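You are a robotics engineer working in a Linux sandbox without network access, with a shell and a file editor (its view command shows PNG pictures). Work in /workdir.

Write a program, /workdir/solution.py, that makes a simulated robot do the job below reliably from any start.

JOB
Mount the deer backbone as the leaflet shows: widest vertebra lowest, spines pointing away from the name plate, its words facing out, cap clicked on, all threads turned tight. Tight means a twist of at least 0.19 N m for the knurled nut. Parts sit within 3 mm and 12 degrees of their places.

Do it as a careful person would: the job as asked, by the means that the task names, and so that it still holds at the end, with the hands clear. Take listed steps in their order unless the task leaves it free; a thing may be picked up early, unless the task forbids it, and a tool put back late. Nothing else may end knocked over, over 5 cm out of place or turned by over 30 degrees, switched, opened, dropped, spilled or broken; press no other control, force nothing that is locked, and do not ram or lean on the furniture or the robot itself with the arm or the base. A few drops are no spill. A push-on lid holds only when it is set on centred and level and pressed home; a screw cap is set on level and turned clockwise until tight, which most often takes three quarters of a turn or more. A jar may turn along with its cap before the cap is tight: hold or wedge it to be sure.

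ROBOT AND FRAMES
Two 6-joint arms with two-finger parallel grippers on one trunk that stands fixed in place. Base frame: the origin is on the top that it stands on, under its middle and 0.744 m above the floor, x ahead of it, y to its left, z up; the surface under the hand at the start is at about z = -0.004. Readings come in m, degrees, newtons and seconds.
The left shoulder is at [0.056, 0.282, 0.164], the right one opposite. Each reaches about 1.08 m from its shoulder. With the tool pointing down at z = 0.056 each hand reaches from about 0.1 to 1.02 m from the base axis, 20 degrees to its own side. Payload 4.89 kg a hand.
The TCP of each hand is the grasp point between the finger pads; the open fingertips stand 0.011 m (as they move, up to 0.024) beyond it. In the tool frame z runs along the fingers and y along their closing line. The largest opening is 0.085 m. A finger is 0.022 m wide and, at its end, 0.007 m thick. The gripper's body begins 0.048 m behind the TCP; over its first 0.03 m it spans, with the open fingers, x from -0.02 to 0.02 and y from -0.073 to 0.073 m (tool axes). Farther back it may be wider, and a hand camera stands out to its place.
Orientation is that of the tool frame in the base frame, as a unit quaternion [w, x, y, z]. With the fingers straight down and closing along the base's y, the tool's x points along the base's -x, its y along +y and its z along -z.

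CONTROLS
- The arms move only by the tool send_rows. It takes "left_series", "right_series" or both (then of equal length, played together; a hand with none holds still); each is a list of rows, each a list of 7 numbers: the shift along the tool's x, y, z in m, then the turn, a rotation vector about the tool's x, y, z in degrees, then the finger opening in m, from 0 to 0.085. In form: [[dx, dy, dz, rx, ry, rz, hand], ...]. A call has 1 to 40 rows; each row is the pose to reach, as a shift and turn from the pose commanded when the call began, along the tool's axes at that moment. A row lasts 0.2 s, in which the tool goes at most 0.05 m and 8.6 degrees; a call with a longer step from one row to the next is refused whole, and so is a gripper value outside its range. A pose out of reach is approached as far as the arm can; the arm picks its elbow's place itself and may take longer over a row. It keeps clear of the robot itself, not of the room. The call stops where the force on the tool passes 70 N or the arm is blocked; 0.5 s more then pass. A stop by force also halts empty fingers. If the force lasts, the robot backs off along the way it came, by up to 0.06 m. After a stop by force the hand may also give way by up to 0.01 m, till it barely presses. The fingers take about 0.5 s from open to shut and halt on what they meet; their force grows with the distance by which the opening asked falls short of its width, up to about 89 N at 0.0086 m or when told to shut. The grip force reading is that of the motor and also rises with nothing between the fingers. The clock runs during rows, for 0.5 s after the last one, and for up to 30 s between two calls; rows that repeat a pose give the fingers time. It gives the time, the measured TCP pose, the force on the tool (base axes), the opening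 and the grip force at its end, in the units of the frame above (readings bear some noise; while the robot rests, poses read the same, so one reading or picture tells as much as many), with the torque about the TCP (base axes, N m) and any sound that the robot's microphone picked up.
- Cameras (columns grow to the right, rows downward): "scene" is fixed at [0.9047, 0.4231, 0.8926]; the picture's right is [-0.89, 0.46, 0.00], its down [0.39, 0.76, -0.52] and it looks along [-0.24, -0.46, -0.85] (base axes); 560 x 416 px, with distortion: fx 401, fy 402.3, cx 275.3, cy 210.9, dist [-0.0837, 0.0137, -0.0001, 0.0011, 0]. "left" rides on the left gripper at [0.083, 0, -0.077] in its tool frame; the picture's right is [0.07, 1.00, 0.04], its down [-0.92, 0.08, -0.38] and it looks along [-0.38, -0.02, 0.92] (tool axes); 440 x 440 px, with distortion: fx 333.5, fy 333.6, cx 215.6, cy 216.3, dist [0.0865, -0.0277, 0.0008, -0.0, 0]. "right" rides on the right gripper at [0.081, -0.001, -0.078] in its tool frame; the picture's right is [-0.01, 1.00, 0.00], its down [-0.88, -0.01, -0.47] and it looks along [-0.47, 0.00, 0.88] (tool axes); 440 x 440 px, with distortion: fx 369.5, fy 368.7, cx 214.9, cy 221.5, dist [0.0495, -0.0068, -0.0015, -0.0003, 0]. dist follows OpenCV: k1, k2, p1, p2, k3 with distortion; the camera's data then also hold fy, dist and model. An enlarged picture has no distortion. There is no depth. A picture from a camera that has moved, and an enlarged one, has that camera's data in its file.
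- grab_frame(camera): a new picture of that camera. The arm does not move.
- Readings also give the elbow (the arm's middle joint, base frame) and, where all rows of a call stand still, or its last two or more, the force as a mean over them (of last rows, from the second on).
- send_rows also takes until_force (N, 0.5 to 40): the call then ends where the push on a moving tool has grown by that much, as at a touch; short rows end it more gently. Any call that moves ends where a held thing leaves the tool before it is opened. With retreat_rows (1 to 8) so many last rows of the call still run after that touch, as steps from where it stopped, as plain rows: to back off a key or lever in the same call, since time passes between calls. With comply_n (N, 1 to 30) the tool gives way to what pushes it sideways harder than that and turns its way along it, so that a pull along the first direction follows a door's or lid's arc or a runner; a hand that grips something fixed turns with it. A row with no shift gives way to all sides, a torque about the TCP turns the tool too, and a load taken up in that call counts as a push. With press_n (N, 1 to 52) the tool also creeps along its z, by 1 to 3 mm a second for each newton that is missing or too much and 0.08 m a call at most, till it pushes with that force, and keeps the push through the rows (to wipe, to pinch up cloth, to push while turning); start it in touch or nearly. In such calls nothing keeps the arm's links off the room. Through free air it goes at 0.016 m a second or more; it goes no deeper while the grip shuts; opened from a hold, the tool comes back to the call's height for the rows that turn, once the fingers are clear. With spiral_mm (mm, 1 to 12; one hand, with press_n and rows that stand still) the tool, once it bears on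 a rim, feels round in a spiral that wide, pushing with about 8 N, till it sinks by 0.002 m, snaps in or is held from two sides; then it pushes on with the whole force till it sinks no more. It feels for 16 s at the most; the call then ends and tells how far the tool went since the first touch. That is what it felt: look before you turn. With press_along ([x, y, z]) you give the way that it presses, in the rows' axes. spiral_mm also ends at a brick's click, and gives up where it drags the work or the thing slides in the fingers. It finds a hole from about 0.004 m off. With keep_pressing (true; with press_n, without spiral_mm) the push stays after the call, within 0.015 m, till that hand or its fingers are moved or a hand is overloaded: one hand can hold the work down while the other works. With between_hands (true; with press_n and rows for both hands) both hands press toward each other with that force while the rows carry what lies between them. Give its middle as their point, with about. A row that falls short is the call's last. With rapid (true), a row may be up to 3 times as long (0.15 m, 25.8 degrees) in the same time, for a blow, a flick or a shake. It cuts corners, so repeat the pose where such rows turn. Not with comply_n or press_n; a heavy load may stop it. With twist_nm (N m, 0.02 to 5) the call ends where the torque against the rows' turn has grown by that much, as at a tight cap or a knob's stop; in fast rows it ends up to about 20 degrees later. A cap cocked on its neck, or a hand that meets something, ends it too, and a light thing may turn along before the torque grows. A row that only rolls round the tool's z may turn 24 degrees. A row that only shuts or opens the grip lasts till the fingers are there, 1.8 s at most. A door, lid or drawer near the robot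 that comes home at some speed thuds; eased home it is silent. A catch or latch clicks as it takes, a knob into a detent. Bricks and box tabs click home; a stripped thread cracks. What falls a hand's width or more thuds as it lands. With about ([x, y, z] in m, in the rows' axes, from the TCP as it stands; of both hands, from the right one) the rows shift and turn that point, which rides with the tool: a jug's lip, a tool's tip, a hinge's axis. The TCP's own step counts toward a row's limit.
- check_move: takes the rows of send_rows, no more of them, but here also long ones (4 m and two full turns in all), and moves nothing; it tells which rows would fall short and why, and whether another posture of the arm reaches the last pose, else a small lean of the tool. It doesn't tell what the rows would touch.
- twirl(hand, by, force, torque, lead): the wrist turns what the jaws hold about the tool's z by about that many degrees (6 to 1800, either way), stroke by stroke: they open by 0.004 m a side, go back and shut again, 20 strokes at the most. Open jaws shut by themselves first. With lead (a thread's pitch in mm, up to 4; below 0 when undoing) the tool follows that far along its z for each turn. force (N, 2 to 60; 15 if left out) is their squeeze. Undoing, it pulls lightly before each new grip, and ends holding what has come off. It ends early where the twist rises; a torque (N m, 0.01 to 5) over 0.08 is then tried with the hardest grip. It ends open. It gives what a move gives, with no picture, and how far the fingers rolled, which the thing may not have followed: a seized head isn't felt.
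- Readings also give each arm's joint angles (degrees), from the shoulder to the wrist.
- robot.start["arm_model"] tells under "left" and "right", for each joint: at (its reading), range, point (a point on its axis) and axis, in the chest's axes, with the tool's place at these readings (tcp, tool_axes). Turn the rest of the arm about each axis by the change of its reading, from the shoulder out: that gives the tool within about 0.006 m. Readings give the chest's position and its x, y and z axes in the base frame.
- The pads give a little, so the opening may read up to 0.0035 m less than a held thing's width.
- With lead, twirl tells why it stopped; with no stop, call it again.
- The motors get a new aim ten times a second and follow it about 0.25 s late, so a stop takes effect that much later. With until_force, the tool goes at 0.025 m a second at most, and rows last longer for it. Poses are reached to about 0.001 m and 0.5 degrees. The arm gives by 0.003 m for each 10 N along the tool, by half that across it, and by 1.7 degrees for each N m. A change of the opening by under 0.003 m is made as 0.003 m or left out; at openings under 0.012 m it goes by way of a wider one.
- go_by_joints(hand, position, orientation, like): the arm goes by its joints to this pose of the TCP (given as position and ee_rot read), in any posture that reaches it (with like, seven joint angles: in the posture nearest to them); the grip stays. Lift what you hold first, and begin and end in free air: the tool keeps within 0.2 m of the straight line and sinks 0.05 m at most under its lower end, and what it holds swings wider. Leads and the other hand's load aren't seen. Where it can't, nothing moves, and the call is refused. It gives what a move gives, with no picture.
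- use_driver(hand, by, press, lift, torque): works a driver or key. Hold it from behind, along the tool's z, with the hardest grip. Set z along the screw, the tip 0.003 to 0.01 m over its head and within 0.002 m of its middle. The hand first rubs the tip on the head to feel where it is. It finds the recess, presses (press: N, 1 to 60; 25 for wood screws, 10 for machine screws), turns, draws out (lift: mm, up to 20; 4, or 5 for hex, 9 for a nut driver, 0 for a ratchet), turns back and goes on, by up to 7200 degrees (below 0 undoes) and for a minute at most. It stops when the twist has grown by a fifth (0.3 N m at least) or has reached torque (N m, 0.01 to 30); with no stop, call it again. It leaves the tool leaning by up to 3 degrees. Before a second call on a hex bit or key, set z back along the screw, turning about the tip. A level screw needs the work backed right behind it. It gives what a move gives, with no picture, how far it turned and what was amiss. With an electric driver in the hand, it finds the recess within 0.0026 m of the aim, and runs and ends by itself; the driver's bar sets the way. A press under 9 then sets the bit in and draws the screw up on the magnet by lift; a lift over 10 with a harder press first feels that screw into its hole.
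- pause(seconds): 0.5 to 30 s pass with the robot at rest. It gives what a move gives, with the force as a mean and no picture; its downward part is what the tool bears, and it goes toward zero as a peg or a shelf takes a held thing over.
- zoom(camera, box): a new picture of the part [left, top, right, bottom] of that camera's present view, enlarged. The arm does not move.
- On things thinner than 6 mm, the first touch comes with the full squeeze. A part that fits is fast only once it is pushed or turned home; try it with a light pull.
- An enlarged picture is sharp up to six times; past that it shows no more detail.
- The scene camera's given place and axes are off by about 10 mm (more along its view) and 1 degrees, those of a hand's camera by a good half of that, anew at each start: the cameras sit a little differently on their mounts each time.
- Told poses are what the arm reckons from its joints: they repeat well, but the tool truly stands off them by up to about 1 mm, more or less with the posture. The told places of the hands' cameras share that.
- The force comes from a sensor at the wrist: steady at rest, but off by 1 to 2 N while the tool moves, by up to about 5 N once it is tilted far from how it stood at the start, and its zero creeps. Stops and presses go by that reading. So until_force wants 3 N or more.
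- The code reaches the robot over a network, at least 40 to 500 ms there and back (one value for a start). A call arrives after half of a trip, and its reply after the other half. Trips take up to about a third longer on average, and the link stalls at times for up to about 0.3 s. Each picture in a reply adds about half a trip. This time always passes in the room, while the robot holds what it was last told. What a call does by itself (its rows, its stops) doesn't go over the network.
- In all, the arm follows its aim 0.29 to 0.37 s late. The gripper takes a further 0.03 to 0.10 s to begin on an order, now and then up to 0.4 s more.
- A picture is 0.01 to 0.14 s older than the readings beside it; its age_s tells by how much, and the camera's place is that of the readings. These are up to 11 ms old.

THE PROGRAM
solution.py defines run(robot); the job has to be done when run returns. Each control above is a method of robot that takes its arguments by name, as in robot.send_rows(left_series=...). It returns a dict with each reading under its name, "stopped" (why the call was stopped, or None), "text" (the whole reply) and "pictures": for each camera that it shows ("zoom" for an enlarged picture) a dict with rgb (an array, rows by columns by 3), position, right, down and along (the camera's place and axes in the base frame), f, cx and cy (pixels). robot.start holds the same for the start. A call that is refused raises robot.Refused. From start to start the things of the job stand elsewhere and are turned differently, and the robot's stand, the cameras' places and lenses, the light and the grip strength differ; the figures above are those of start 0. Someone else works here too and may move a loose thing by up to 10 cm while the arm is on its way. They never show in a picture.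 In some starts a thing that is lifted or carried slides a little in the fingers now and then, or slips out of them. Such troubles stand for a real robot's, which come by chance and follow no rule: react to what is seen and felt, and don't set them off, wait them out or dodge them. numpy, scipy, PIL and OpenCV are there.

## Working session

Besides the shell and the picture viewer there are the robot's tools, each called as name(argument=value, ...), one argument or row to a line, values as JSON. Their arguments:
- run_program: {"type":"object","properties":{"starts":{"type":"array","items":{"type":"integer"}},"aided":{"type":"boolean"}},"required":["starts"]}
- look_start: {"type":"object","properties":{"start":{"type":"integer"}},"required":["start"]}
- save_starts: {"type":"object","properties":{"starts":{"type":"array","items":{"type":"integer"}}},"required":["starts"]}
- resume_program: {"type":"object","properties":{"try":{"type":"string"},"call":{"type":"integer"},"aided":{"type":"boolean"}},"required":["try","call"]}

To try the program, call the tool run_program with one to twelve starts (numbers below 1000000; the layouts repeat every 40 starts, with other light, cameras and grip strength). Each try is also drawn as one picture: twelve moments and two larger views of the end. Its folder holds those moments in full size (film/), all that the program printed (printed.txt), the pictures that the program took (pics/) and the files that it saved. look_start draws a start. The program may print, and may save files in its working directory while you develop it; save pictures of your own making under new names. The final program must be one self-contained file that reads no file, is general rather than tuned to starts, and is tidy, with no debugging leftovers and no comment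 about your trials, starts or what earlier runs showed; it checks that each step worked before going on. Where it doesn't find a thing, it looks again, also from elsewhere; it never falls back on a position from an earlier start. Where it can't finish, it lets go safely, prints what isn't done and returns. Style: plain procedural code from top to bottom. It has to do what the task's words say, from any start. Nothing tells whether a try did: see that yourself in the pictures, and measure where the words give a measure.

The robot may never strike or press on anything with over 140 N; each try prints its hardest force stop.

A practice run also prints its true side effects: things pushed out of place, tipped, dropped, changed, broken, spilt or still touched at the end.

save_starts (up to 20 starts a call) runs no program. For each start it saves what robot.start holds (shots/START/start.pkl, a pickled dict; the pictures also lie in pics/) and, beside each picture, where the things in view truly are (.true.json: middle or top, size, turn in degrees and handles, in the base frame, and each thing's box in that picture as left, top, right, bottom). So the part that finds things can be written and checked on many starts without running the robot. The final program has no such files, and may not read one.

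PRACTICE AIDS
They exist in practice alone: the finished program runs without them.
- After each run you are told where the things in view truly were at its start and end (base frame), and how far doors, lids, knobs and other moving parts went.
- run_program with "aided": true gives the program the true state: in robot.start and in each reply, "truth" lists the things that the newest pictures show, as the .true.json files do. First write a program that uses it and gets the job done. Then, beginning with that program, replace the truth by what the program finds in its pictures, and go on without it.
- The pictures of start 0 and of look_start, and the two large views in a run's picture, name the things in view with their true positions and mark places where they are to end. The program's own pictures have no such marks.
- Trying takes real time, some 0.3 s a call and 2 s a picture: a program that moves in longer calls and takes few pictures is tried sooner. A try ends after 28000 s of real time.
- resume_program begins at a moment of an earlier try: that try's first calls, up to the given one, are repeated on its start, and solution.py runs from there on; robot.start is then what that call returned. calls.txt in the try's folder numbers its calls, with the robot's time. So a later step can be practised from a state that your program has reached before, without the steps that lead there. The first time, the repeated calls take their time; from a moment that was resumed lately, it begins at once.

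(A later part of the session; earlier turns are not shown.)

```bash
cd /workdir && cat src/c_arm.py
```

```text
# ---------------------------------------------------------------- the arms' shape

UPPER_ARM, FOREARM, WRIST_LINK, WRIST_OFFSET, TOOL_LENGTH = 0.425, 0.392, 0.1, 0.134, 0.242
LINK_RADII = np.array([0.062, 0.056, 0.056, 0.046, 0.046, 0.046, 0.043])
ROLL_LIMIT = 171.0
WIDE_OPEN = 0.085
GIVE = 0.3 * MM  # per newton
WAITING_SWINGS = (-20, 0, 25, 50, 75)


def fingertip(gap):
    """How far the fingertips stand beyond the TCP at this opening."""
    return np.sqrt(0.057 ** 2 - (gap / 2 - 0.006) ** 2) - 0.033


def wrist_axes(hand, position, pointing):
    """The arm's outward direction, its pitch axis and the direction of its last link."""
    reach = position - TOOL_LENGTH * pointing - state['shoulder'][hand]
    swing = np.arctan2(reach[1], reach[0]) + SIDE[hand] * np.arcsin(min(1, WRIST_OFFSET / np.hypot(*reach[:2])))
    outward = np.array([np.cos(swing), np.sin(swing), 0])
    pitch = np.array([-outward[1], outward[0], 0])
    return outward, pitch, unit(cross(pointing, pitch))


def wrist_roll(hand, pose):
    link = wrist_axes(hand, pose[:3, 3], pose[:3, 2])[2]
    return np.degrees(np.arctan2(link @ pose[:3, 1], -link @ pose[:3, 0]))


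def rolled_pose(hand, position, pointing, roll):
    link = wrist_axes(hand, position, pointing)[2]
    return frame(np.column_stack([-link, cross(link, pointing), pointing]), position) @ turn(EZ, roll)


def arm_links(hand, pose, strict=True):
    """The ends of the arm's links at this tool pose; None where the posture is out of reach or awkward."""
    position, pointing = pose[:3, 3], pose[:3, 2]
    outward, pitch, link = wrist_axes(hand, position, pointing)
    base, inward = state['shoulder'][hand], -SIDE[hand] * pitch
    wrist = position - TOOL_LENGTH * pointing
    knuckle = wrist - WRIST_LINK * link
    out, up = (knuckle - base) @ outward, knuckle[2] - base[2]
    span = np.hypot(out, up)
    rise = np.arctan2(up, out) + np.arccos(min(1, (UPPER_ARM ** 2 + span ** 2 - FOREARM ** 2) / (2 * UPPER_ARM * span)))
    elbow = base + UPPER_ARM * (np.cos(rise) * outward + np.sin(rise) * EZ)
    forearm_end = knuckle - WRIST_OFFSET * inward
    fore = forearm_end - elbow
    bend = wrap(heading((link @ outward, link[2])) - heading((fore @ outward, fore[2])))
    if strict and (not 0.17 < span < 0.8 or abs(pointing @ pitch) > 0.93 or not -125 < bend < 165
                   or (wrist - base) @ outward < 0.2 or abs(wrist_roll(hand, pose)) > ROLL_LIMIT):
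        return None
    return np.array([[base, base + 0.14 * inward], [base + 0.138 * inward, elbow + 0.138 * inward],
                     [elbow, elbow + 0.14 * inward], [elbow, forearm_end], [forearm_end, knuckle],
                     [knuckle - 0.02 * link, wrist], [wrist - 0.02 * pointing, position - 0.125 * pointing]])


def hand_boxes(gap):
    """The gripper as boxes in the tool frame: low corner and high corner."""
    tip, half = fingertip(gap), gap / 2
    finger = np.array([[[-0.011, half, tip - 0.02], [0.011, half + 0.0075, tip]],
                       [[-0.011, half, tip - 0.04], [0.011, half + 0.015, tip - 0.018]],
                       [[-0.02, half, tip - 0.07], [0.02, half + 0.034, tip - 0.035]],
                       [[-0.02, half, -0.085], [0.02, max(0.066, half + 0.032), tip - 0.055]]])
    mirrored = finger.copy()
    mirrored[:, :, 1] = -finger[:, ::-1, 1]
    body = [[[-0.02, -0.04, -0.09], [0.02, 0.04, -0.048]], [[-0.062, -0.03, -0.135], [0.04, 0.03, -0.078]],
            [[0.04, -0.02, -0.125], [0.112, 0.02, -0.066]]]
    return np.concatenate([finger, mirrored, body])


def box_corners(boxes):
    return np.array([[box[i, 0], box[j, 1], box[k, 2]] for box in boxes for i in (0, 1) for j in (0, 1) for k in (0, 1)])


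def box_distance(points, boxes):
    outside = np.maximum(np.maximum(boxes[:, None, 0] - points, points - boxes[:, None, 1]), 0)
    return np.sqrt((outside ** 2).sum(-1))


def link_distance(points, links):
    start, along = links[:, None, 0], links[:, None, 1] - links[:, None, 0]
    share = np.clip(((points - start) * along).sum(-1) / (along ** 2).sum(-1), 0, 1)
    return np.sqrt(((points - start - share[..., None] * along) ** 2).sum(-1))


def arm_cloud(hand, pose):
    links = [balls(line(a, b, 0.02), radius) for (a, b), radius in zip(arm_links(hand, pose, strict=False), LINK_RADII)]
    return np.vstack(links + [balls(carry(pose, box_corners(hand_boxes(WIDE_OPEN))), 0.012)])


def obstacles(*but):
    """A cloud of the things, but for those named, and of the robot's mast and the feet of its arms."""
    fixed = [balls(line([0, 0, 0], [0, 0, 0.06], 0.03), 0.056), balls(line([-0.005, 0, 0.1], [-0.165, 0, 0.8], 0.02), 0.025)]
    for shoulder in state['shoulder'].values():
        foot = shoulder * [1, 1, 0]
        fixed += [balls(line(foot, shoulder, 0.03), 0.075), balls(foot + rectangle(0.13, 0.13, 0), 0.022)]
    return np.vstack(fixed + [cloud_of(thing, thing['pose']) for thing in placed(*but)])


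def clearance(hand, pose, gap, cloud, load=None):
    """Free room round the fingers at this pose. The bulkier parts of the robot count as nearer than they are.

    The upper arm counts only where it all but touches a thing, since the leaflet may stand right before a shoulder.
    """
    links = arm_links(hand, pose)
    if links is None:
        return -1.0
    points, radii = cloud[:, :3], cloud[:, 3]
    high = points[:, 2] + radii > min(0.08, links[2:, :, 2].min() - 0.09)
    rooms = link_distance(points[high], links) - LINK_RADII[:, None] - radii[high] - 0.008
    graze = rooms[:2, radii[high] == 0].min(initial=1)
    boxes = hand_boxes(gap)
    margins = np.array([0, 0, 0.002, 0.004] * 2 + [0.004] * 3)
    corners = carry(pose, box_corners(boxes[margins > 0]))
    room = min(rooms[2:].min(initial=1), graze if graze < 0 else 1,
               (link_distance(corners, links[:4]) - LINK_RADII[:4, None]).min() - 0.01,
               corners[:, 2].min() - state['board_z'] - 0.005,
               (links[3:, :, 2] - LINK_RADII[3:, None]).min() - state['board_z'] - 0.02)
    if load is not None:
        boxes, margins = np.concatenate([boxes, [load]]), np.r_[margins, 0]
    local = carry(inverse(pose), points)
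    near = (np.abs(local - [0.025, 0, -0.04]) - radii[:, None]).max(1) < 0.13
    return min(room, (box_distance(local[near], boxes) - margins[:, None] - radii[near]).min(initial=1))


# ---------------------------------------------------------------- moving

def call(name, **arguments):
    try:
        reply = getattr(state['robot'], name)(**arguments)
    except state['robot'].Refused as refusal:
        raise Trouble(f'the robot refused a call: {refusal}')
    state['read'].update({key: value for key, value in reply.items() if key.startswith(HANDS)})
    return reply


def tool(hand):
    w, x, y, z = state['read'][hand + '_ee_rot']
    return frame(Rotation.from_quat([x, y, z, w]).as_matrix(), state['read'][hand + '_position'])


def opening(hand):
    return state['read'][hand + '_finger_gap']


def force(hand):
    return np.array(state['read'][hand + '_wrist_force'])


def between(hand, a, b, step=0.045, angle=7.5):
    """Poses from a to b: straight in position, and with the wrist never rolled past its limit."""
    rolls = wrist_roll(hand, a), wrist_roll(hand, b)
    count = int(np.ceil(max(apart(a, b)[0] / step, apart(a, b)[1] / angle, 1)))
    for _ in range(6):
        poses = [rolled_pose(hand, a[:3, 3] * (1 - s) + b[:3, 3] * s, unit(a[:3, 2] * (1 - s) + b[:3, 2] * s),
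                             rolls[0] * (1 - s) + rolls[1] * s) for s in np.arange(count + 1) / count]
        cosine = min((np.sum(p[:3, :3] * q[:3, :3]) - 1) / 2 for p, q in zip(poses, poses[1:]))
        sharpest = np.degrees(np.arccos(np.clip(cosine, -1, 1)))
        if sharpest < angle + 0.8:
            return poses[1:]
        count = min(int(np.ceil(count * sharpest / angle)), 120)
    return None


def play(hand, poses, **options):
    """Send the tool through these poses, one row each. Ends at the first stop."""
    while True:
        back = inverse(state['aim'][hand])
        rows = []
        for pose in poses[:40]:
            rotation = turn_vector(back @ pose)
            if rows and np.linalg.norm(rotation) > 165:
                break
            rows.append([*map(float, (back @ pose)[:3, 3]), *map(float, rotation), float(state['gap'][hand])])
        reply = call('send_rows', **{hand + '_series': rows}, **options)
        goal, poses = poses[len(rows) - 1], poses[len(rows):]
        miss, (distance, angle) = inverse(goal) @ tool(hand), apart(goal, tool(hand))
        state['aim'][hand] = tool(hand)
        if reply['stopped']:
            return reply
        if distance > 0.008 + GIVE * np.linalg.norm(force(hand)) or angle > 5:
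            raise Trouble('the arm fell short of its goal')
        state['aim'][hand] = goal @ shift(*miss[:3, 3] / 2) @ turn(turn_vector(miss), 0.5)
        if not poses:
            return reply


def slide(hand, goal, step=0.045, **options):
    """Move straight to the goal, without a search for a free way."""
    poses = between(hand, state['aim'][hand], goal, step)
    if poses is None:
        raise Trouble('the wrist cannot follow a straight move')
    return play(hand, poses, **options)


def pinpoint(hand, goal):
    """Move straight to the goal and make up for what the arm falls short of it."""
    slide(hand, goal, 0.008)
    for _ in range(4):
        miss = goal[:3, 3] - tool(hand)[:3, 3]
        if not 0.25 * MM < np.linalg.norm(miss[:2]) < 4 * MM:
            break
        slide(hand, shift(*miss) @ state['aim'][hand])


def exits(hand, pose, height):
    """Ways out of a pose, each a list of stations. One of them rises to the given height."""
    roll, foot = wrist_roll(hand, pose), state['shoulder'][hand][:2]

    def raised(z, reach=0.78, pointing=pose[:3, 2], start=pose):
        outward = start[:2, 3] - foot
        place = foot + unit(outward) * min(reach, np.linalg.norm(outward))
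        return rolled_pose(hand, np.r_[place, max(z, start[2, 3])], pointing, roll)

    top, back = state['board_z'] + 0.33, pose @ shift(z=-0.08)
    drawn_in = raised(top + 0.08, 0.4, -EZ)
    return [[], [raised(height, 1)], [raised(top)], [raised(top + 0.08, 0.72)], [raised(top, pointing=-EZ)], [drawn_in],
            [raised(top), drawn_in], [back, raised(top, start=back)], [back, raised(top, pointing=-EZ, start=back)]]


def swept(hand, a, b):
    """Stations from a to b that lead the wrist round the shoulder instead of across it."""
    ends = [(carry(pose, -TOOL_LENGTH * EZ) - state['shoulder'][hand]) * [1, 1, 0] for pose in (a, b)]
    swing = heading(ends[1]) - heading(ends[0])
    if abs(swing) < 35:
        return [a, b]
    pointing = unit(a[:3, 2] + b[:3, 2])
    wrist = carry(turn(EZ, swing / 2), unit(ends[0])) * np.linalg.norm(ends, axis=1).mean() + state['shoulder'][hand]
    position = np.r_[(wrist + TOOL_LENGTH * pointing)[:2], (a[2, 3] + b[2, 3]) / 2]
    midway = rolled_pose(hand, position, pointing, (wrist_roll(hand, a) + wrist_roll(hand, b)) / 2)
    return swept(hand, a, midway) + swept(hand, midway, b)[1:]


def find_way(hand, goal):
    """Poses that lead to the goal clear of everything known; None if there are none."""
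    start, other, load = state['aim'][hand], OTHER[hand], state['load'][hand]
    cloud = np.vstack([obstacles(), arm_cloud(other, tool(other))])
    gap = max(state['gap'][hand], min(WIDE_OPEN, opening(hand)))
    ends = [clearance(hand, pose, gap, cloud, load) for pose in (start, goal)]

    def free(stations):
        for a, b in itertools.pairwise(stations):
            for pose in between(hand, a, b, 0.02, 8) or [None]:
                if pose is None or clearance(hand, pose, gap, cloud, load) < min(0.02, *(
                        room - 0.002 + (0.1 if room > -1 else 10) * np.linalg.norm(pose[:2, 3] - end[:2, 3])
                        for room, end in zip(ends, (start, goal)))):
                    return False
        return True

    outs, ins = ([[end] + way for way in exits(hand, end, height) if free([end] + way)]
                 for end, height in ((start, goal[2, 3]), (goal, start[2, 3])))
    for out, way_in in sorted(itertools.product(outs, ins), key=lambda pair: sum(
            effort(hand, b, a) + 0.1 for a, b in itertools.pairwise(pair[0] + pair[1][::-1]))):
        crossing = swept(hand, out[-1], way_in[-1])
        if free(crossing):
            legs = [between(hand, a, b) for a, b in itertools.pairwise(out + crossing[1:-1] + way_in[::-1])]
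            if all(legs):
                return [pose for leg in legs for pose in leg]
    return None


def effort(hand, goal, start=None):
    """About how many rows it takes to get to the goal."""
    start = state['aim'][hand] if start is None else start
    distance, angle = apart(start, goal)
    return max(distance / 0.045, angle / 7.5, abs(wrist_roll(hand, goal) - wrist_roll(hand, start)) / 7.5)


def go(hand, goal):
    """Move to the goal along a free way. Tells whether there was one."""
    way = find_way(hand, goal)
    if way is None:
        return False
    reply = play(hand, way + way[-1:])
    if reply['stopped']:
        raise Trouble(reply['stopped'])
    return True


def waiting_pose(hand, swing, roll=0.0, height=0.22):
    """The arm drawn in, and swung out to its own side by so many degrees."""
    offset = carry(turn(EZ, SIDE[hand] * swing), [0.3, -SIDE[hand] * WRIST_OFFSET, height])
    return rolled_pose(hand, state['shoulder'][hand] + offset, -EZ, roll)


def waiting_places(hand, coming, cloud):
    """Where the idle arm can wait clear of the cloud, and well clear of the coming one; the best first."""
    roll = np.clip(wrist_roll(hand, tool(hand)), -100, 100)
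    poses = [waiting_pose(hand, swing, roll) for swing in WAITING_SWINGS]
    rooms = [(min(0.09, cloud_distance(arm_cloud(hand, pose), coming)), pose) for pose in poses
             if clearance(hand, pose, WIDE_OPEN, cloud) > -4 * MM]
    rooms.sort(key=lambda entry: 0.001 * effort(hand, entry[1]) - entry[0])
    return [pose for room, pose in rooms if room > 0.025]


def make_way(hand, coming, cloud):
    """Take the idle arm out of the way of the coming cloud. Tells whether that could be done."""
    return any(apart(tool(hand), pose)[0] < 0.01 or go(hand, pose) for pose in waiting_places(hand, coming, cloud))


def travel(hand, goals, room=0.001):
    """Go to the first of the goals that is free and can be reached. Tells whether there was one."""
    cloud = obstacles()
    free = (goal for goal in goals if clearance(hand, goal, state['gap'][hand], cloud, state['load'][hand]) > room)
    return any(make_way(OTHER[hand], arm_cloud(hand, goal), cloud) and go(hand, goal) for goal in itertools.islice(free, 5))


def travel_to(hand, goal):
    if not travel(hand, [goal]):
        raise Trouble('there is no free way for the arm')


def set_gap(hand, gap):
    state['gap'][hand] = float(np.clip(gap, 0, WIDE_OPEN))
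    return play(hand, [state['aim'][hand]])


def roll_by(hand, degrees, **options):
    """Roll the tool about its own axis."""
    count, before = max(1, int(np.ceil(abs(degrees) / 24))), wrist_roll(hand, tool(hand))
    rows = [[0, 0, 0, 0, 0, float(degrees * min(k + 1, count) / count), state['gap'][hand]] for k in range(count + 2)]
    reply = call('send_rows', **{hand + '_series': rows}, **options)
    state['aim'][hand] = state['aim'][hand] @ turn(EZ, wrist_roll(hand, tool(hand)) - before if reply['stopped'] else degrees)
    return reply
```

```bash
cd /workdir && cat src/d_look.py src/e_fit.py src/f_find.py
```

```text
# ---------------------------------------------------------------- taking pictures

def told_camera(picture):
    axes = np.column_stack([picture['right'], picture['down'], picture['along']])
    return frame(Rotation.from_matrix(axes).as_matrix(), picture['position'])


def camera(view):
    return view['told'] @ state['correction'][view['hand']]


def camera_now(hand):
    return tool(hand) @ state['mount'][hand] @ state['correction'][hand]


def project(view, points, pose=None):
    local = carry(inverse(camera(view) if pose is None else pose), points)
    return view['centre'] + view['f'] * local[..., :2] / np.maximum(local[..., 2:], 1e-3)


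def take(hand, point=None, radius=None):
    """An undistorted picture of a ball round the point, or of all that the hand's camera sees."""
    lens = state['lens'][hand]
    rows, columns = lens['rgb'].shape[:2]
    box = [0, 0, columns, rows]
    if point is not None:
        local = carry(inverse(camera_now(hand)), point)
        ray = local[:2] / local[2]
        pixel = np.array([lens['cx'], lens['cy']]) + lens['f'] * ray * (1 + lens['dist'][0] * ray @ ray)
        half = np.clip(lens['f'] * radius / local[2], rows / 12, rows / 2)
        pixel = np.clip(pixel, half, [columns - half, rows - half])
        box = [int(round(value)) for value in (*(pixel - half), *(pixel + half))]
    picture = call('zoom', camera=hand, box=box)['pictures']['zoom']
    return develop({'hand': hand, 'rgb': np.asarray(picture['rgb'], np.uint8), 'f': picture['f'],
                    'told': told_camera(picture), 'centre': np.array([picture['cx'], picture['cy']]),
                    'tool': tool(hand), 'gap': opening(hand)})


def develop(view):
    """Add the picture's tones, with its colours stressed, and the mask of what the gripper leaves open."""
    rgb = view['rgb'].astype(np.float32)
    view['tones'] = 255 * (rgb / 255) ** 0.75 @ np.float32([[0.4, 1.0, 0.4], [0.5, -1.0, 0.4], [0.3, 0, -0.8]])
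    mask = np.ones(rgb.shape[:2], np.uint8)
    for box in hand_boxes(min(view['gap'], WIDE_OPEN))[[0, 1, 2, 4, 5, 6]]:
        corners = project(view, carry(view['tool'], box_corners([box])))
        cv2.fillConvexPoly(mask, cv2.convexHull(np.clip(corners, -9999, 9999).astype(np.int32)), 0)
    view['open'], view['cache'] = mask > 0, {}
    return view


def viewpoint(hand, point, distance, slant, azimuth, tilt):
    """The tool pose that puts the camera at this distance from the point, this many degrees off straight above it."""
    attitude = hand_down((0, 0, 0), azimuth, tilt)
    eye = point + carry(turn(EZ, azimuth) @ turn(EY, slant), distance * EZ)
    return shift(*(eye - (attitude @ state['mount'][hand] @ state['correction'][hand])[:3, 3])) @ attitude


def look(hand, point, radius, distance, slants=(0, 15, 30), azimuths=range(0, 360, 20)):
    """Bring the camera over the point and take a picture; None if the arm cannot get there."""
    for slant, tilt in itertools.product(slants, (22, 12)):
        poses = [viewpoint(hand, point, distance, slant, azimuth, tilt - slant) for azimuth in azimuths]
        poses.sort(key=lambda pose: effort(hand, pose) + abs(wrist_roll(hand, pose)) / 90)
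        if travel(hand, poses, 0.012):
            return take(hand, point if radius else None, radius)
    return None


# ---------------------------------------------------------------- fitting shapes to pictures

CAMERA_DOUBT = np.r_[np.full(3, 7 * MM), np.full(3, np.radians(0.8))]
VIEW_DOUBT = {True: 0.3 * MM, False: 6 * MM}  # how far views may disagree, by whether their camera is calibrated


def hidden_by(thing, points, eye):
    """Which points the thing's solids hide from the eye, all in the thing's frame."""
    form, scale = shape_of(thing), scale_of(thing)
    normals, offsets = form['planes'][:, :3].astype(np.float32), form['planes'][:, 3] * scale + 0.1 * MM
    here = points.astype(np.float32) @ normals.T + offsets.astype(np.float32)
    change = (normals @ eye + offsets).astype(np.float32) - here
    crossing = -here / np.where(change == 0, 1e-9, change)
    enters = np.maximum.reduceat(np.where(change < 0, crossing, 0), form['firsts'], axis=1)
    leaves = np.minimum.reduceat(np.where(change >= 0, crossing, 1), form['firsts'], axis=1)
    return (np.maximum(enters, 0) < leaves).any(1)


def outline(thing, pose, view, count=260, others=()):
    """Points on the edges that the thing would show in this view, with their pixels and the edges' normals there."""
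    form, scale = shape_of(thing), scale_of(thing)
    eye = carry(inverse(pose), camera(view)[:3, 3])
    facing = (form['planes'] @ np.r_[eye / scale, 1] > 0)[form['sides']]
    edges = [form['edges'][(facing[:, 0] != facing[:, 1]) | (facing[:, 0] & form['creases'])]]
    lifts = [np.zeros((len(edges[0]), 3))]
    for loop, normal, depth in form['marks']:
        if unit(eye - loop[0, 0] * scale) @ normal > (0.6 if depth else 0.2):
            edges.append(loop)
            lifts.append(np.tile(normal * depth, (len(loop), 1)))
    first_mark, edges, lifts = len(edges[0]), np.concatenate(edges) * scale, np.concatenate(lifts)
    along = edges[:, 1] - edges[:, 0]
    ends = np.r_[0, np.cumsum(np.linalg.norm(unit(edges[:, 1] - eye) - unit(edges[:, 0] - eye), axis=1))]
    rows, columns = view['open'].shape
    step = min(ends[-1] / count, 4 * rows / count / view['f'])
    share, index = np.modf(np.interp(np.arange(step / 2, ends[-1], step), ends, np.arange(len(ends))))
    index = index.astype(int)
    local = edges[index, 0] + share[:, None] * along[index]
    points = carry(pose, local)
    pixels = project(view, points)
    shown = ((pixels > 2) & (pixels < [columns - 3, rows - 3])).all(1)
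    shown[shown] = view['open'][tuple(pixels[shown, ::-1].astype(int).T)]
    in_view = shown.mean()
    shown[shown] = ~hidden_by(thing, (local + lifts[index])[shown], eye)
    for other, place in others:
        back = inverse(place)
        shown[shown] = ~hidden_by(other, carry(back, points[shown]), carry(back @ pose, eye))
    tangents = unit(project(view, carry(pose, local + 1e-4 * unit(along[index]))[shown]) - pixels[shown])
    return {'points': points[shown], 'pixels': pixels[shown], 'normals': tangents[:, ::-1] * [1, -1],
            'marks': index[shown] >= first_mark, 'in_view': in_view}


def pixels_per_metre(view, point):
    return view['f'] / max(carry(inverse(camera(view)), point)[2], 0.03)


def gradients(image, blur):
    image = cv2.GaussianBlur(image.astype(np.float32), (0, 0), blur)
    return cv2.Sobel(image, -1, 1, 0, scale=1 / 8), cv2.Sobel(image, -1, 0, 1, scale=1 / 8)


def edge_maps(view, shrink):
    """For each of twelve directions, how clearly the shrunk picture shows an edge across it."""
    cache = view['cache']
    if shrink not in cache:
        dx, dy = gradients(cv2.resize(view['tones'], None, fx=1 / shrink, fy=1 / shrink, interpolation=cv2.INTER_AREA), 0.7)
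        xx, xy, yy = (dx * dx).sum(2), (dx * dy).sum(2), (dy * dy).sum(2)
        floor = 1.2 * np.sqrt(np.percentile(xx + yy, 35))
        across = [np.sqrt(np.maximum(xx * np.cos(a) ** 2 + xy * np.sin(2 * a) + yy * np.sin(a) ** 2, 0))
                  for a in np.arange(12, dtype=np.float32) * np.float32(np.pi / 12)]
        clear = [np.maximum(across[k] - 1.5 * across[k - 6] - floor, 0) for k in range(12)]
        cache[shrink] = np.array([cv2.GaussianBlur(edge / (edge + 4 + floor), (0, 0), 0.7) for edge in clear])
    return cache[shrink]


def best_shift(view, edge, reach, grain):
    """The shift in pixels, by up to reach metres, that lays these edges best on the picture, and how well."""
    if len(edge['points']) < 12:
        return np.zeros(2), 0.0
    density = pixels_per_metre(view, edge['points'].mean(0))
    shrink = int(np.clip(round(grain * density), 1, 8))
    span = int(np.clip(reach * density / shrink, 2, 90))
    cache = view['cache']
    if (shrink, span) not in cache:
        padded = np.pad(edge_maps(view, shrink), ((0, 0), (span, span + 1), (span, span + 1)), constant_values=0.05)
        cache[shrink, span] = sliding_window_view(padded, (2 * span + 1, 2 * span + 1), (1, 2))
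    columns, rows = ((edge['pixels'] + 0.5) / shrink).astype(int).T
    directions = np.round(np.arctan2(edge['normals'][:, 1], edge['normals'][:, 0]) * 12 / np.pi).astype(int) % 12
    scores = cache[shrink, span][directions, rows, columns].mean(0)
    row, column = np.unravel_index(scores.argmax(), scores.shape)
    return shrink * (np.array([column, row]) - span), scores.max()


def edge_offsets(view, pixels, normals, spread):
    """How far along each normal the picture shows the likeliest edge, and how clear that edge is (0 to 1)."""
    cache = view['cache']
    if 'slopes' not in cache:
        cache['slopes'] = gradients(view['tones'], 1.1)
        cache['noise'] = np.percentile(np.linalg.norm(cache['slopes'][0], axis=2), 40)
    steps = np.arange(-int(2.5 * spread) - 2, int(2.5 * spread) + 3)
    tangents = normals[:, ::-1] * [1, -1]
    spots = pixels[:, None] + steps[:, None] * normals[:, None]
    dx, dy = (sum(cv2.remap(slope, (spots + side * tangents[:, None]).astype(np.float32), None, cv2.INTER_LINEAR)
                  for side in (-2, 0, 2)) / 3 for slope in cache['slopes'])
    across, along = (np.linalg.norm(dx * way[:, None, :1] + dy * way[:, None, 1:], axis=2) for way in (normals, tangents))
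    strength = np.maximum(across - 1.5 * along - 1.3 * cache['noise'], 0)[:, 1:-1]
    before, here, after = across[:, :-2], across[:, 1:-1], across[:, 2:]
    clear = np.where((here > before) & (here >= after), strength / (strength + 0.5 + cache['noise']), 0)
    places = steps[1:-1] + np.clip(0.5 * (before - after) / np.minimum(before - 2 * here + after, -1e-6), -0.5, 0.5)
    best = np.arange(len(pixels)), (clear * np.exp(-0.5 * (places / spread) ** 2)).argmax(1)
    return places[best], clear[best]


def backing(edge, weights):
    """How well an outline is seen, from 0 to 1. The worst of its sides, directions and marks counts for half."""
    offsets = edge['pixels'] - edge['pixels'].mean(0)
    main = np.linalg.eigh(edge['normals'].T @ edge['normals'])[1]
    groups = [*(offsets @ main > 0).T, np.abs(edge['normals'] @ main[:, 0]) > 0.7, edge['marks']]
    return (weights.mean() + min(weights[side].mean() for group in groups for side in (group, ~group) if side.sum() > 4)) / 2


def fit(thing, guess, views, doubt, reach=0.0, others=(), calibrate=(), scale_doubt=0.0):
    """Lay the thing's shape on the views. Gives its pose and, for each view, the share of its edges that are seen.

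    doubt is how far the guess may be off: along x, y and z in m, then about x, y and z in degrees. With reach, each
    view is first searched that far round the guess. The cameras named in calibrate and the kit's scale are corrected too.
    """
    grain = shape_of(thing)['grain']
    doubts = np.r_[doubt[:3], np.radians(doubt[3:]), scale_doubt,
                   np.concatenate([CAMERA_DOUBT * (hand in calibrate) for hand in HANDS]),
                   np.repeat([VIEW_DOUBT[view['hand'] in [*state['stand_z'], *calibrate]] for view in views], 2) * (len(views) > 1)]
    pose, moved = guess.copy(), np.zeros(len(doubts))
    for spread in ([None] if reach else []) + [2.2 * grain, 1.6 * grain, 1.1 * grain, 0.8 * grain, 0.6 * grain, 0.5 * grain, 0.5 * grain]:
        pivot = carry(pose, middle(thing))
        matrices, misses, support = [np.eye(len(doubts))], [-moved], []
        for number, view in enumerate(views):
            edge = outline(thing, pose, view, others=others)
            if len(edge['points']) < 12:
                support.append(0.0)
                continue
            lens, normals = camera(view), edge['normals']
            first = next(k for k, earlier in enumerate(views) if np.allclose(earlier['told'], view['told'], atol=3e-4))
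            own = slice(19 + 2 * first, 21 + 2 * first)
            local = carry(inverse(lens), edge['points'])
            density = view['f'] / local[:, 2]
            if spread is None:
                offsets, weights = normals @ best_shift(view, edge, reach, grain)[0], np.ones(len(normals))
            else:
                pixels = edge['pixels'] + density[:, None] * (moved * doubts)[own]
                width = np.clip(spread * np.median(density), 1.2, 16)
                offsets, clear = edge_offsets(view, pixels, normals, width)
                weights = clear * np.exp(-0.5 * (offsets / width) ** 2)
                support.append(backing(edge, weights))
            pull = np.c_[normals, -(normals * local[:, :2]).sum(1) / local[:, 2]]
            world = pull @ lens[:3, :3].T
            matrix = np.zeros((len(normals), len(doubts)))
            matrix[:, :7] = np.c_[world, np.cross(edge['points'] - pivot, world),
                                  (world * (edge['points'] - pose[:3, 3])).sum(1)]
            column = 7 + 6 * HANDS.index(view['hand'])
            matrix[:, column:column + 6] = -np.c_[pull, np.cross(local, pull)]
            matrix[:, own] = normals
            trust = np.sqrt(weights) / np.maximum(grain, 1.5 / density)
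            matrices.append(matrix * doubts * trust[:, None])
            misses.append(offsets / density * trust)
        matrix, miss = np.vstack(matrices), np.concatenate(misses)
        change = np.linalg.solve(matrix.T @ matrix, matrix.T @ miss)
        moved += change
        change *= doubts
        pose = shift(*(pivot + change[:3])) @ turn(change[3:6], np.degrees(1)) @ shift(*-pivot) @ pose
        state['scale'] *= 1 + change[6]
        for hand, part in zip(HANDS, (change[7:13], change[13:19])):
            state['correction'][hand] = state['correction'][hand] @ shift(*part[:3]) @ turn(part[3:], np.degrees(1))
    return pose, np.array(support)


# ---------------------------------------------------------------- finding things in pictures

def on_level(view, pixels, z):
    """Where the rays through these pixels meet the level z."""
    lens = camera(view)
    rays = np.insert((pixels - view['centre']) / view['f'], 2, 1, -1) @ lens[:3, :3].T
    return lens[:3, 3] + rays * (z - lens[2, 3]) / np.minimum(rays[..., 2:], -0.05)


def matches(thing, guesses, view, reach, grain):
    """Each guess moved along the table to where its edges match the view best, with its score; the best first."""
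    found = []
    for guess in guesses:
        edge = outline(thing, guess, view, count=130)
        pixels, score = best_shift(view, edge, reach, grain)
        point = centre(thing, guess)
        move = on_level(view, project(view, point) + pixels, point[2]) - point
        found.append((score * np.sqrt(edge['in_view']), shift(*move) @ guess))
    return sorted(found, key=lambda entry: -entry[0])


def patch(view, mask):
    """The view reduced to the outline of the mask's largest patch."""
    mask = cv2.morphologyEx((mask & view['open']).astype(np.uint8), cv2.MORPH_CLOSE, np.ones((3, 3)))
    mask = cv2.morphologyEx(ndimage.binary_fill_holes(mask).astype(np.uint8), cv2.MORPH_OPEN, np.ones((7, 7)))
    labels, _ = ndimage.label(mask)
    mask = labels == 1 + np.bincount(labels.ravel(), minlength=2)[1:].argmax()
    return dict(view, tones=np.dstack([np.float32(60) * mask] * 3), mask=mask, cache={})


def green_patch(view):
    red, green, blue = cv2.GaussianBlur(view['rgb'].astype(np.float32), (0, 0), 0.8).transpose(2, 0, 1)
    return patch(view, (green > red) & (green > 0.54 * (red + blue)) & (green < 170))


def white_patch(view):
    pale = view['rgb'].min(2)
    return patch(view, pale > 0.7 * np.percentile(pale, 98))


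def find_board(views):
    """The board's pose, from the green in the views; None if it isn't there."""
    views = [green_patch(view) for view in views]
    points = np.vstack([on_level(view, np.argwhere(view['mask'])[::5, ::-1], state['board_z']) for view in views])
    if len(points) < 500:
        return None
    (x, y), (width, depth), yaw = cv2.minAreaRect(points[:, :2].astype(np.float32))
    pose = upright([x, y, state['board_z']], yaw if width > depth else yaw + 90)
    for reach, scale_doubt in ((0.08, 0), (0.02, 0.02), (0, 0.01)):
        pose, support = fit(things['board'], pose, views, (0.05, 0.05, 0, 0, 0, 3), reach, scale_doubt=scale_doubt)
    state['scale'] = np.clip(state['scale'], 0.94, 1.06)
    return pose if support.max() > 0.4 else None


def find_leaflet(views, near=None):
    """The leaflet's pose, from the white in the views; None if it isn't there. It faces the board from the robot's side."""
    leaflet, board, views = things['leaflet'], things['board']['pose'], [white_patch(view) for view in views]
    if near is None:
        near = board @ turn(EZ, 180 * (board[0, 1] > 0)) @ shift(y=size(things['board'])[1] / 2 + 0.06)
    near = upright([*near[:2, 3], state['board_z'] - BOARD_THICKNESS], heading(near[:3, 0]))
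    guesses = [near @ shift(x, y) @ turn(EZ, yaw)
               for x in np.arange(-0.2, 0.21, 0.04) for y in (-0.04, 0, 0.04) for yaw in range(-16, 17, 4)]
    found = [fit(leaflet, pose, views, (0.03, 0.03, 0, 0, 0, 5), 0.03)
             for view in views for _, pose in matches(leaflet, guesses, view, 0.03, 7 * MM)[:3]]
    pose, support = max(found, key=lambda entry: entry[1].sum())
    return pose if support.max() > 0.5 else None


def spots(view):
    """Pixels at which the view shows something small on or near the board, the most striking first."""
    blur = 6 * MM * pixels_per_metre(view, on_level(view, view['centre'], state['board_z']))
    dx, dy = gradients(view['tones'], 1.0)
    damping = np.sqrt((dx * dx + dy * dy).sum(2) + 25)
    xx, xy, yy = (cv2.GaussianBlur((a * b).sum(2) / damping, (0, 0), blur) for a, b in ((dx, dx), (dx, dy), (dy, dy)))
    corners = (xx + yy) / 2 - np.hypot((xx - yy) / 2, xy)
    peaks = (corners == ndimage.maximum_filter(corners, int(5 * blur))) & (corners > 2.5 * np.median(corners))
    peaks &= ndimage.minimum_filter(view['open'], int(4 * blur), mode='constant')
    pixels = np.argwhere(peaks)[np.argsort(-corners[peaks]), ::-1]
    return pixels[beyond_board(on_level(view, pixels, state['board_z'])) < 0.13]


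# The ways in which each kind may rest: turned about its x and then about its y by so many degrees.
RESTS = {'stand': [(0, 0)], 'holder': [(0, 0)], 'disc': [(0, 0), (20, 0)], 'cap': [(90, 0), (70, 0), (110, 0), (0, 0)],
         'nut': [(0, 0), (18, 0), (36, 0), (54, 0), (72, 0), (90, 0)], 'plate': [(0, 0), (90, 0), (-90, 0)],
         'bone': [(0, 0), (90, 0), (-90, 40), (-90, -40)]}
ROUND = ('disc', 'nut', 'cap')
SEEN = 0.5


def resting_poses(thing, view, pixel):
    """Every way in which the thing may rest where the view shows this pixel."""
    kind, poses = thing['kind'], []
    step = {'stand': 4, 'holder': 6, 'plate': 6, 'bone': 10, 'cap': 15}.get(kind, 30)
    for about_x, about_y in RESTS[kind]:
        rest = turn(EY, about_y) @ turn(EX, about_x) @ shift(*-middle(thing))
        rise = -cloud_of(thing, rest)[:, 2].min()
        point = on_level(view, pixel, state['board_z'] + min(rise, 0.03))
        point[2] = ground(point) + rise + 0.005 * (kind == 'disc')
        poses += [upright(point, yaw) @ rest for yaw in range(0, 360 if about_x or kind not in ROUND else 1, step)]
    return poses


def neighbours(thing, point):
    """The things that may hide this one at this point, with their poses."""
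    return [(other, other['pose']) for other in placed('leaflet')
            if other is not thing and np.linalg.norm((centre(other) - point)[:2]) < 0.06 + max(size(other)[:2]) / 2]


def legibility(view, pose):
    """How well the plate's face at this pose shows its two lines of words, from -1 to 1."""
    if unit(camera(view)[:3, 3] - pose[:3, 3]) @ pose[:3, 1] > -0.2:
        return -1.0
    x, z = np.meshgrid(np.arange(-24, 24, 0.25), np.arange(11.5, 27, 0.25))
    pixels = project(view, carry(pose, np.dstack([x, np.full_like(x, -1.5), z]) * MM * state['scale']))
    face = cv2.remap(view['rgb'], pixels.astype(np.float32), None, cv2.INTER_LINEAR, borderMode=cv2.BORDER_REPLICATE)
    words = (np.abs(x) < 11.4) & (z > 21) | (np.abs(x) < 18) & (np.abs(z - 14.4) < 2.2)
    bands = [(ndimage.gaussian_filter(image, (3, 8)) - ndimage.gaussian_filter(image, 14)).ravel()
             for image in (-np.log(face.sum(2) + 20.0), 1.0 * words)]
    return unit(bands[0]) @ unit(bands[1])


def is_black(view, point):
    column, row = np.clip(project(view, point), 6, np.subtract(view['open'].shape[::-1], 7)).astype(int)
    colour = np.percentile(view['rgb'][row - 6:row + 7, column - 6:column + 7], 30, axis=(0, 1))
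    return colour.max() < 130 and np.ptp(colour) < 0.4 * colour.max() + 4


def settle(thing, guess, views, reach=0.0):
    """Fit a thing that rests on the table. It is taken to be level unless a lean fits clearly better."""
    kind, others = thing['kind'], neighbours(thing, centre(thing, guess))
    if kind == 'plate' and lean(guess[:3, 2]) < 45:
        others.append((things['holder'], guess))
    if kind == 'stand':
        others += riders(guess)
    rise, tip = (0.001, 0) if kind in ('stand', 'holder') else (0.002, 2) if kind == 'plate' else (0.005, 9)
    pose, support = fit(thing, guess, views, (0.01, 0.01, rise, tip, tip, 8), reach, others)
    if tip and lean(pose[:3, 2]) < 14:
        level = upright(centre(thing, pose), heading(pose[:3, 0])) @ shift(*-middle(thing))
        level, level_support = fit(thing, level, views, (0.003, 0.003, rise, 0, 0, 8), 0.0, others)
        if lean(pose[:3, 2]) < 3 or level_support.mean() > support.mean() - 0.03:
            pose, support = level, level_support
    return pose, support


def is_askew(pose):
    return 5 < lean(pose[:3, 2]) % 90 < 85


def best_fit(thing, guesses, view, reach, tries):
    """Fit the thing from the likeliest of the guesses: how well it is seen, and its pose."""
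    found, ranked = [], [guess for _, guess in matches(thing, guesses, view, reach, 2.2 * shape_of(thing)['grain'])]
    level = [number for number, guess in enumerate(ranked) if not is_askew(guess)]
    for number in {*range(tries), *level[:1]}:
        pose, support = settle(thing, ranked[number], [view], 0.003)
        support -= 0.03 * is_askew(pose)
        if thing['kind'] == 'plate':
            support = (support + 2 * legibility(view, pose)) / 3
        if thing['kind'] == 'cap' and not is_black(view, centre(thing, pose)):
            support /= 2
        found.append((support[0] * min(1, 1.3 * outline(thing, pose, view)['in_view']), pose))
    return max(found, key=lambda entry: entry[0])


def recognise(kinds, view, pixel, reach):
    """What the view may show near this pixel, the likeliest first: how well it is seen, its kind and rank, its pose."""
    found = []
    for kind in kinds:
        model = {'kind': kind, 'rank': 3}
        score, pose = best_fit(model, resting_poses(model, view, pixel), view, reach, 8 if kind == 'plate' else 3)
        found.append((score, model, pose))
        if kind == 'bone' and score > 0.2:
            top = pose @ shift(z=size(model)[2])
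            leans = [np.eye(4)] + [turn(axis, 9) for axis in ring(1, 0, 8)]
            for rank in range(6):
                bone = {'kind': kind, 'rank': rank}
                score, pose = best_fit(bone, [top @ tipped @ shift(z=-size(bone)[2]) for tipped in leans], view, 0.004, 2)
                found.append((score, bone, pose))
    found = [entry for entry in found if entry[0] > (0.62 if entry[1]['kind'] in ('disc', 'holder') else SEEN)]
    return sorted(found, key=lambda entry: -entry[0] + 0.15 * (entry[1]['kind'] in ROUND))
```

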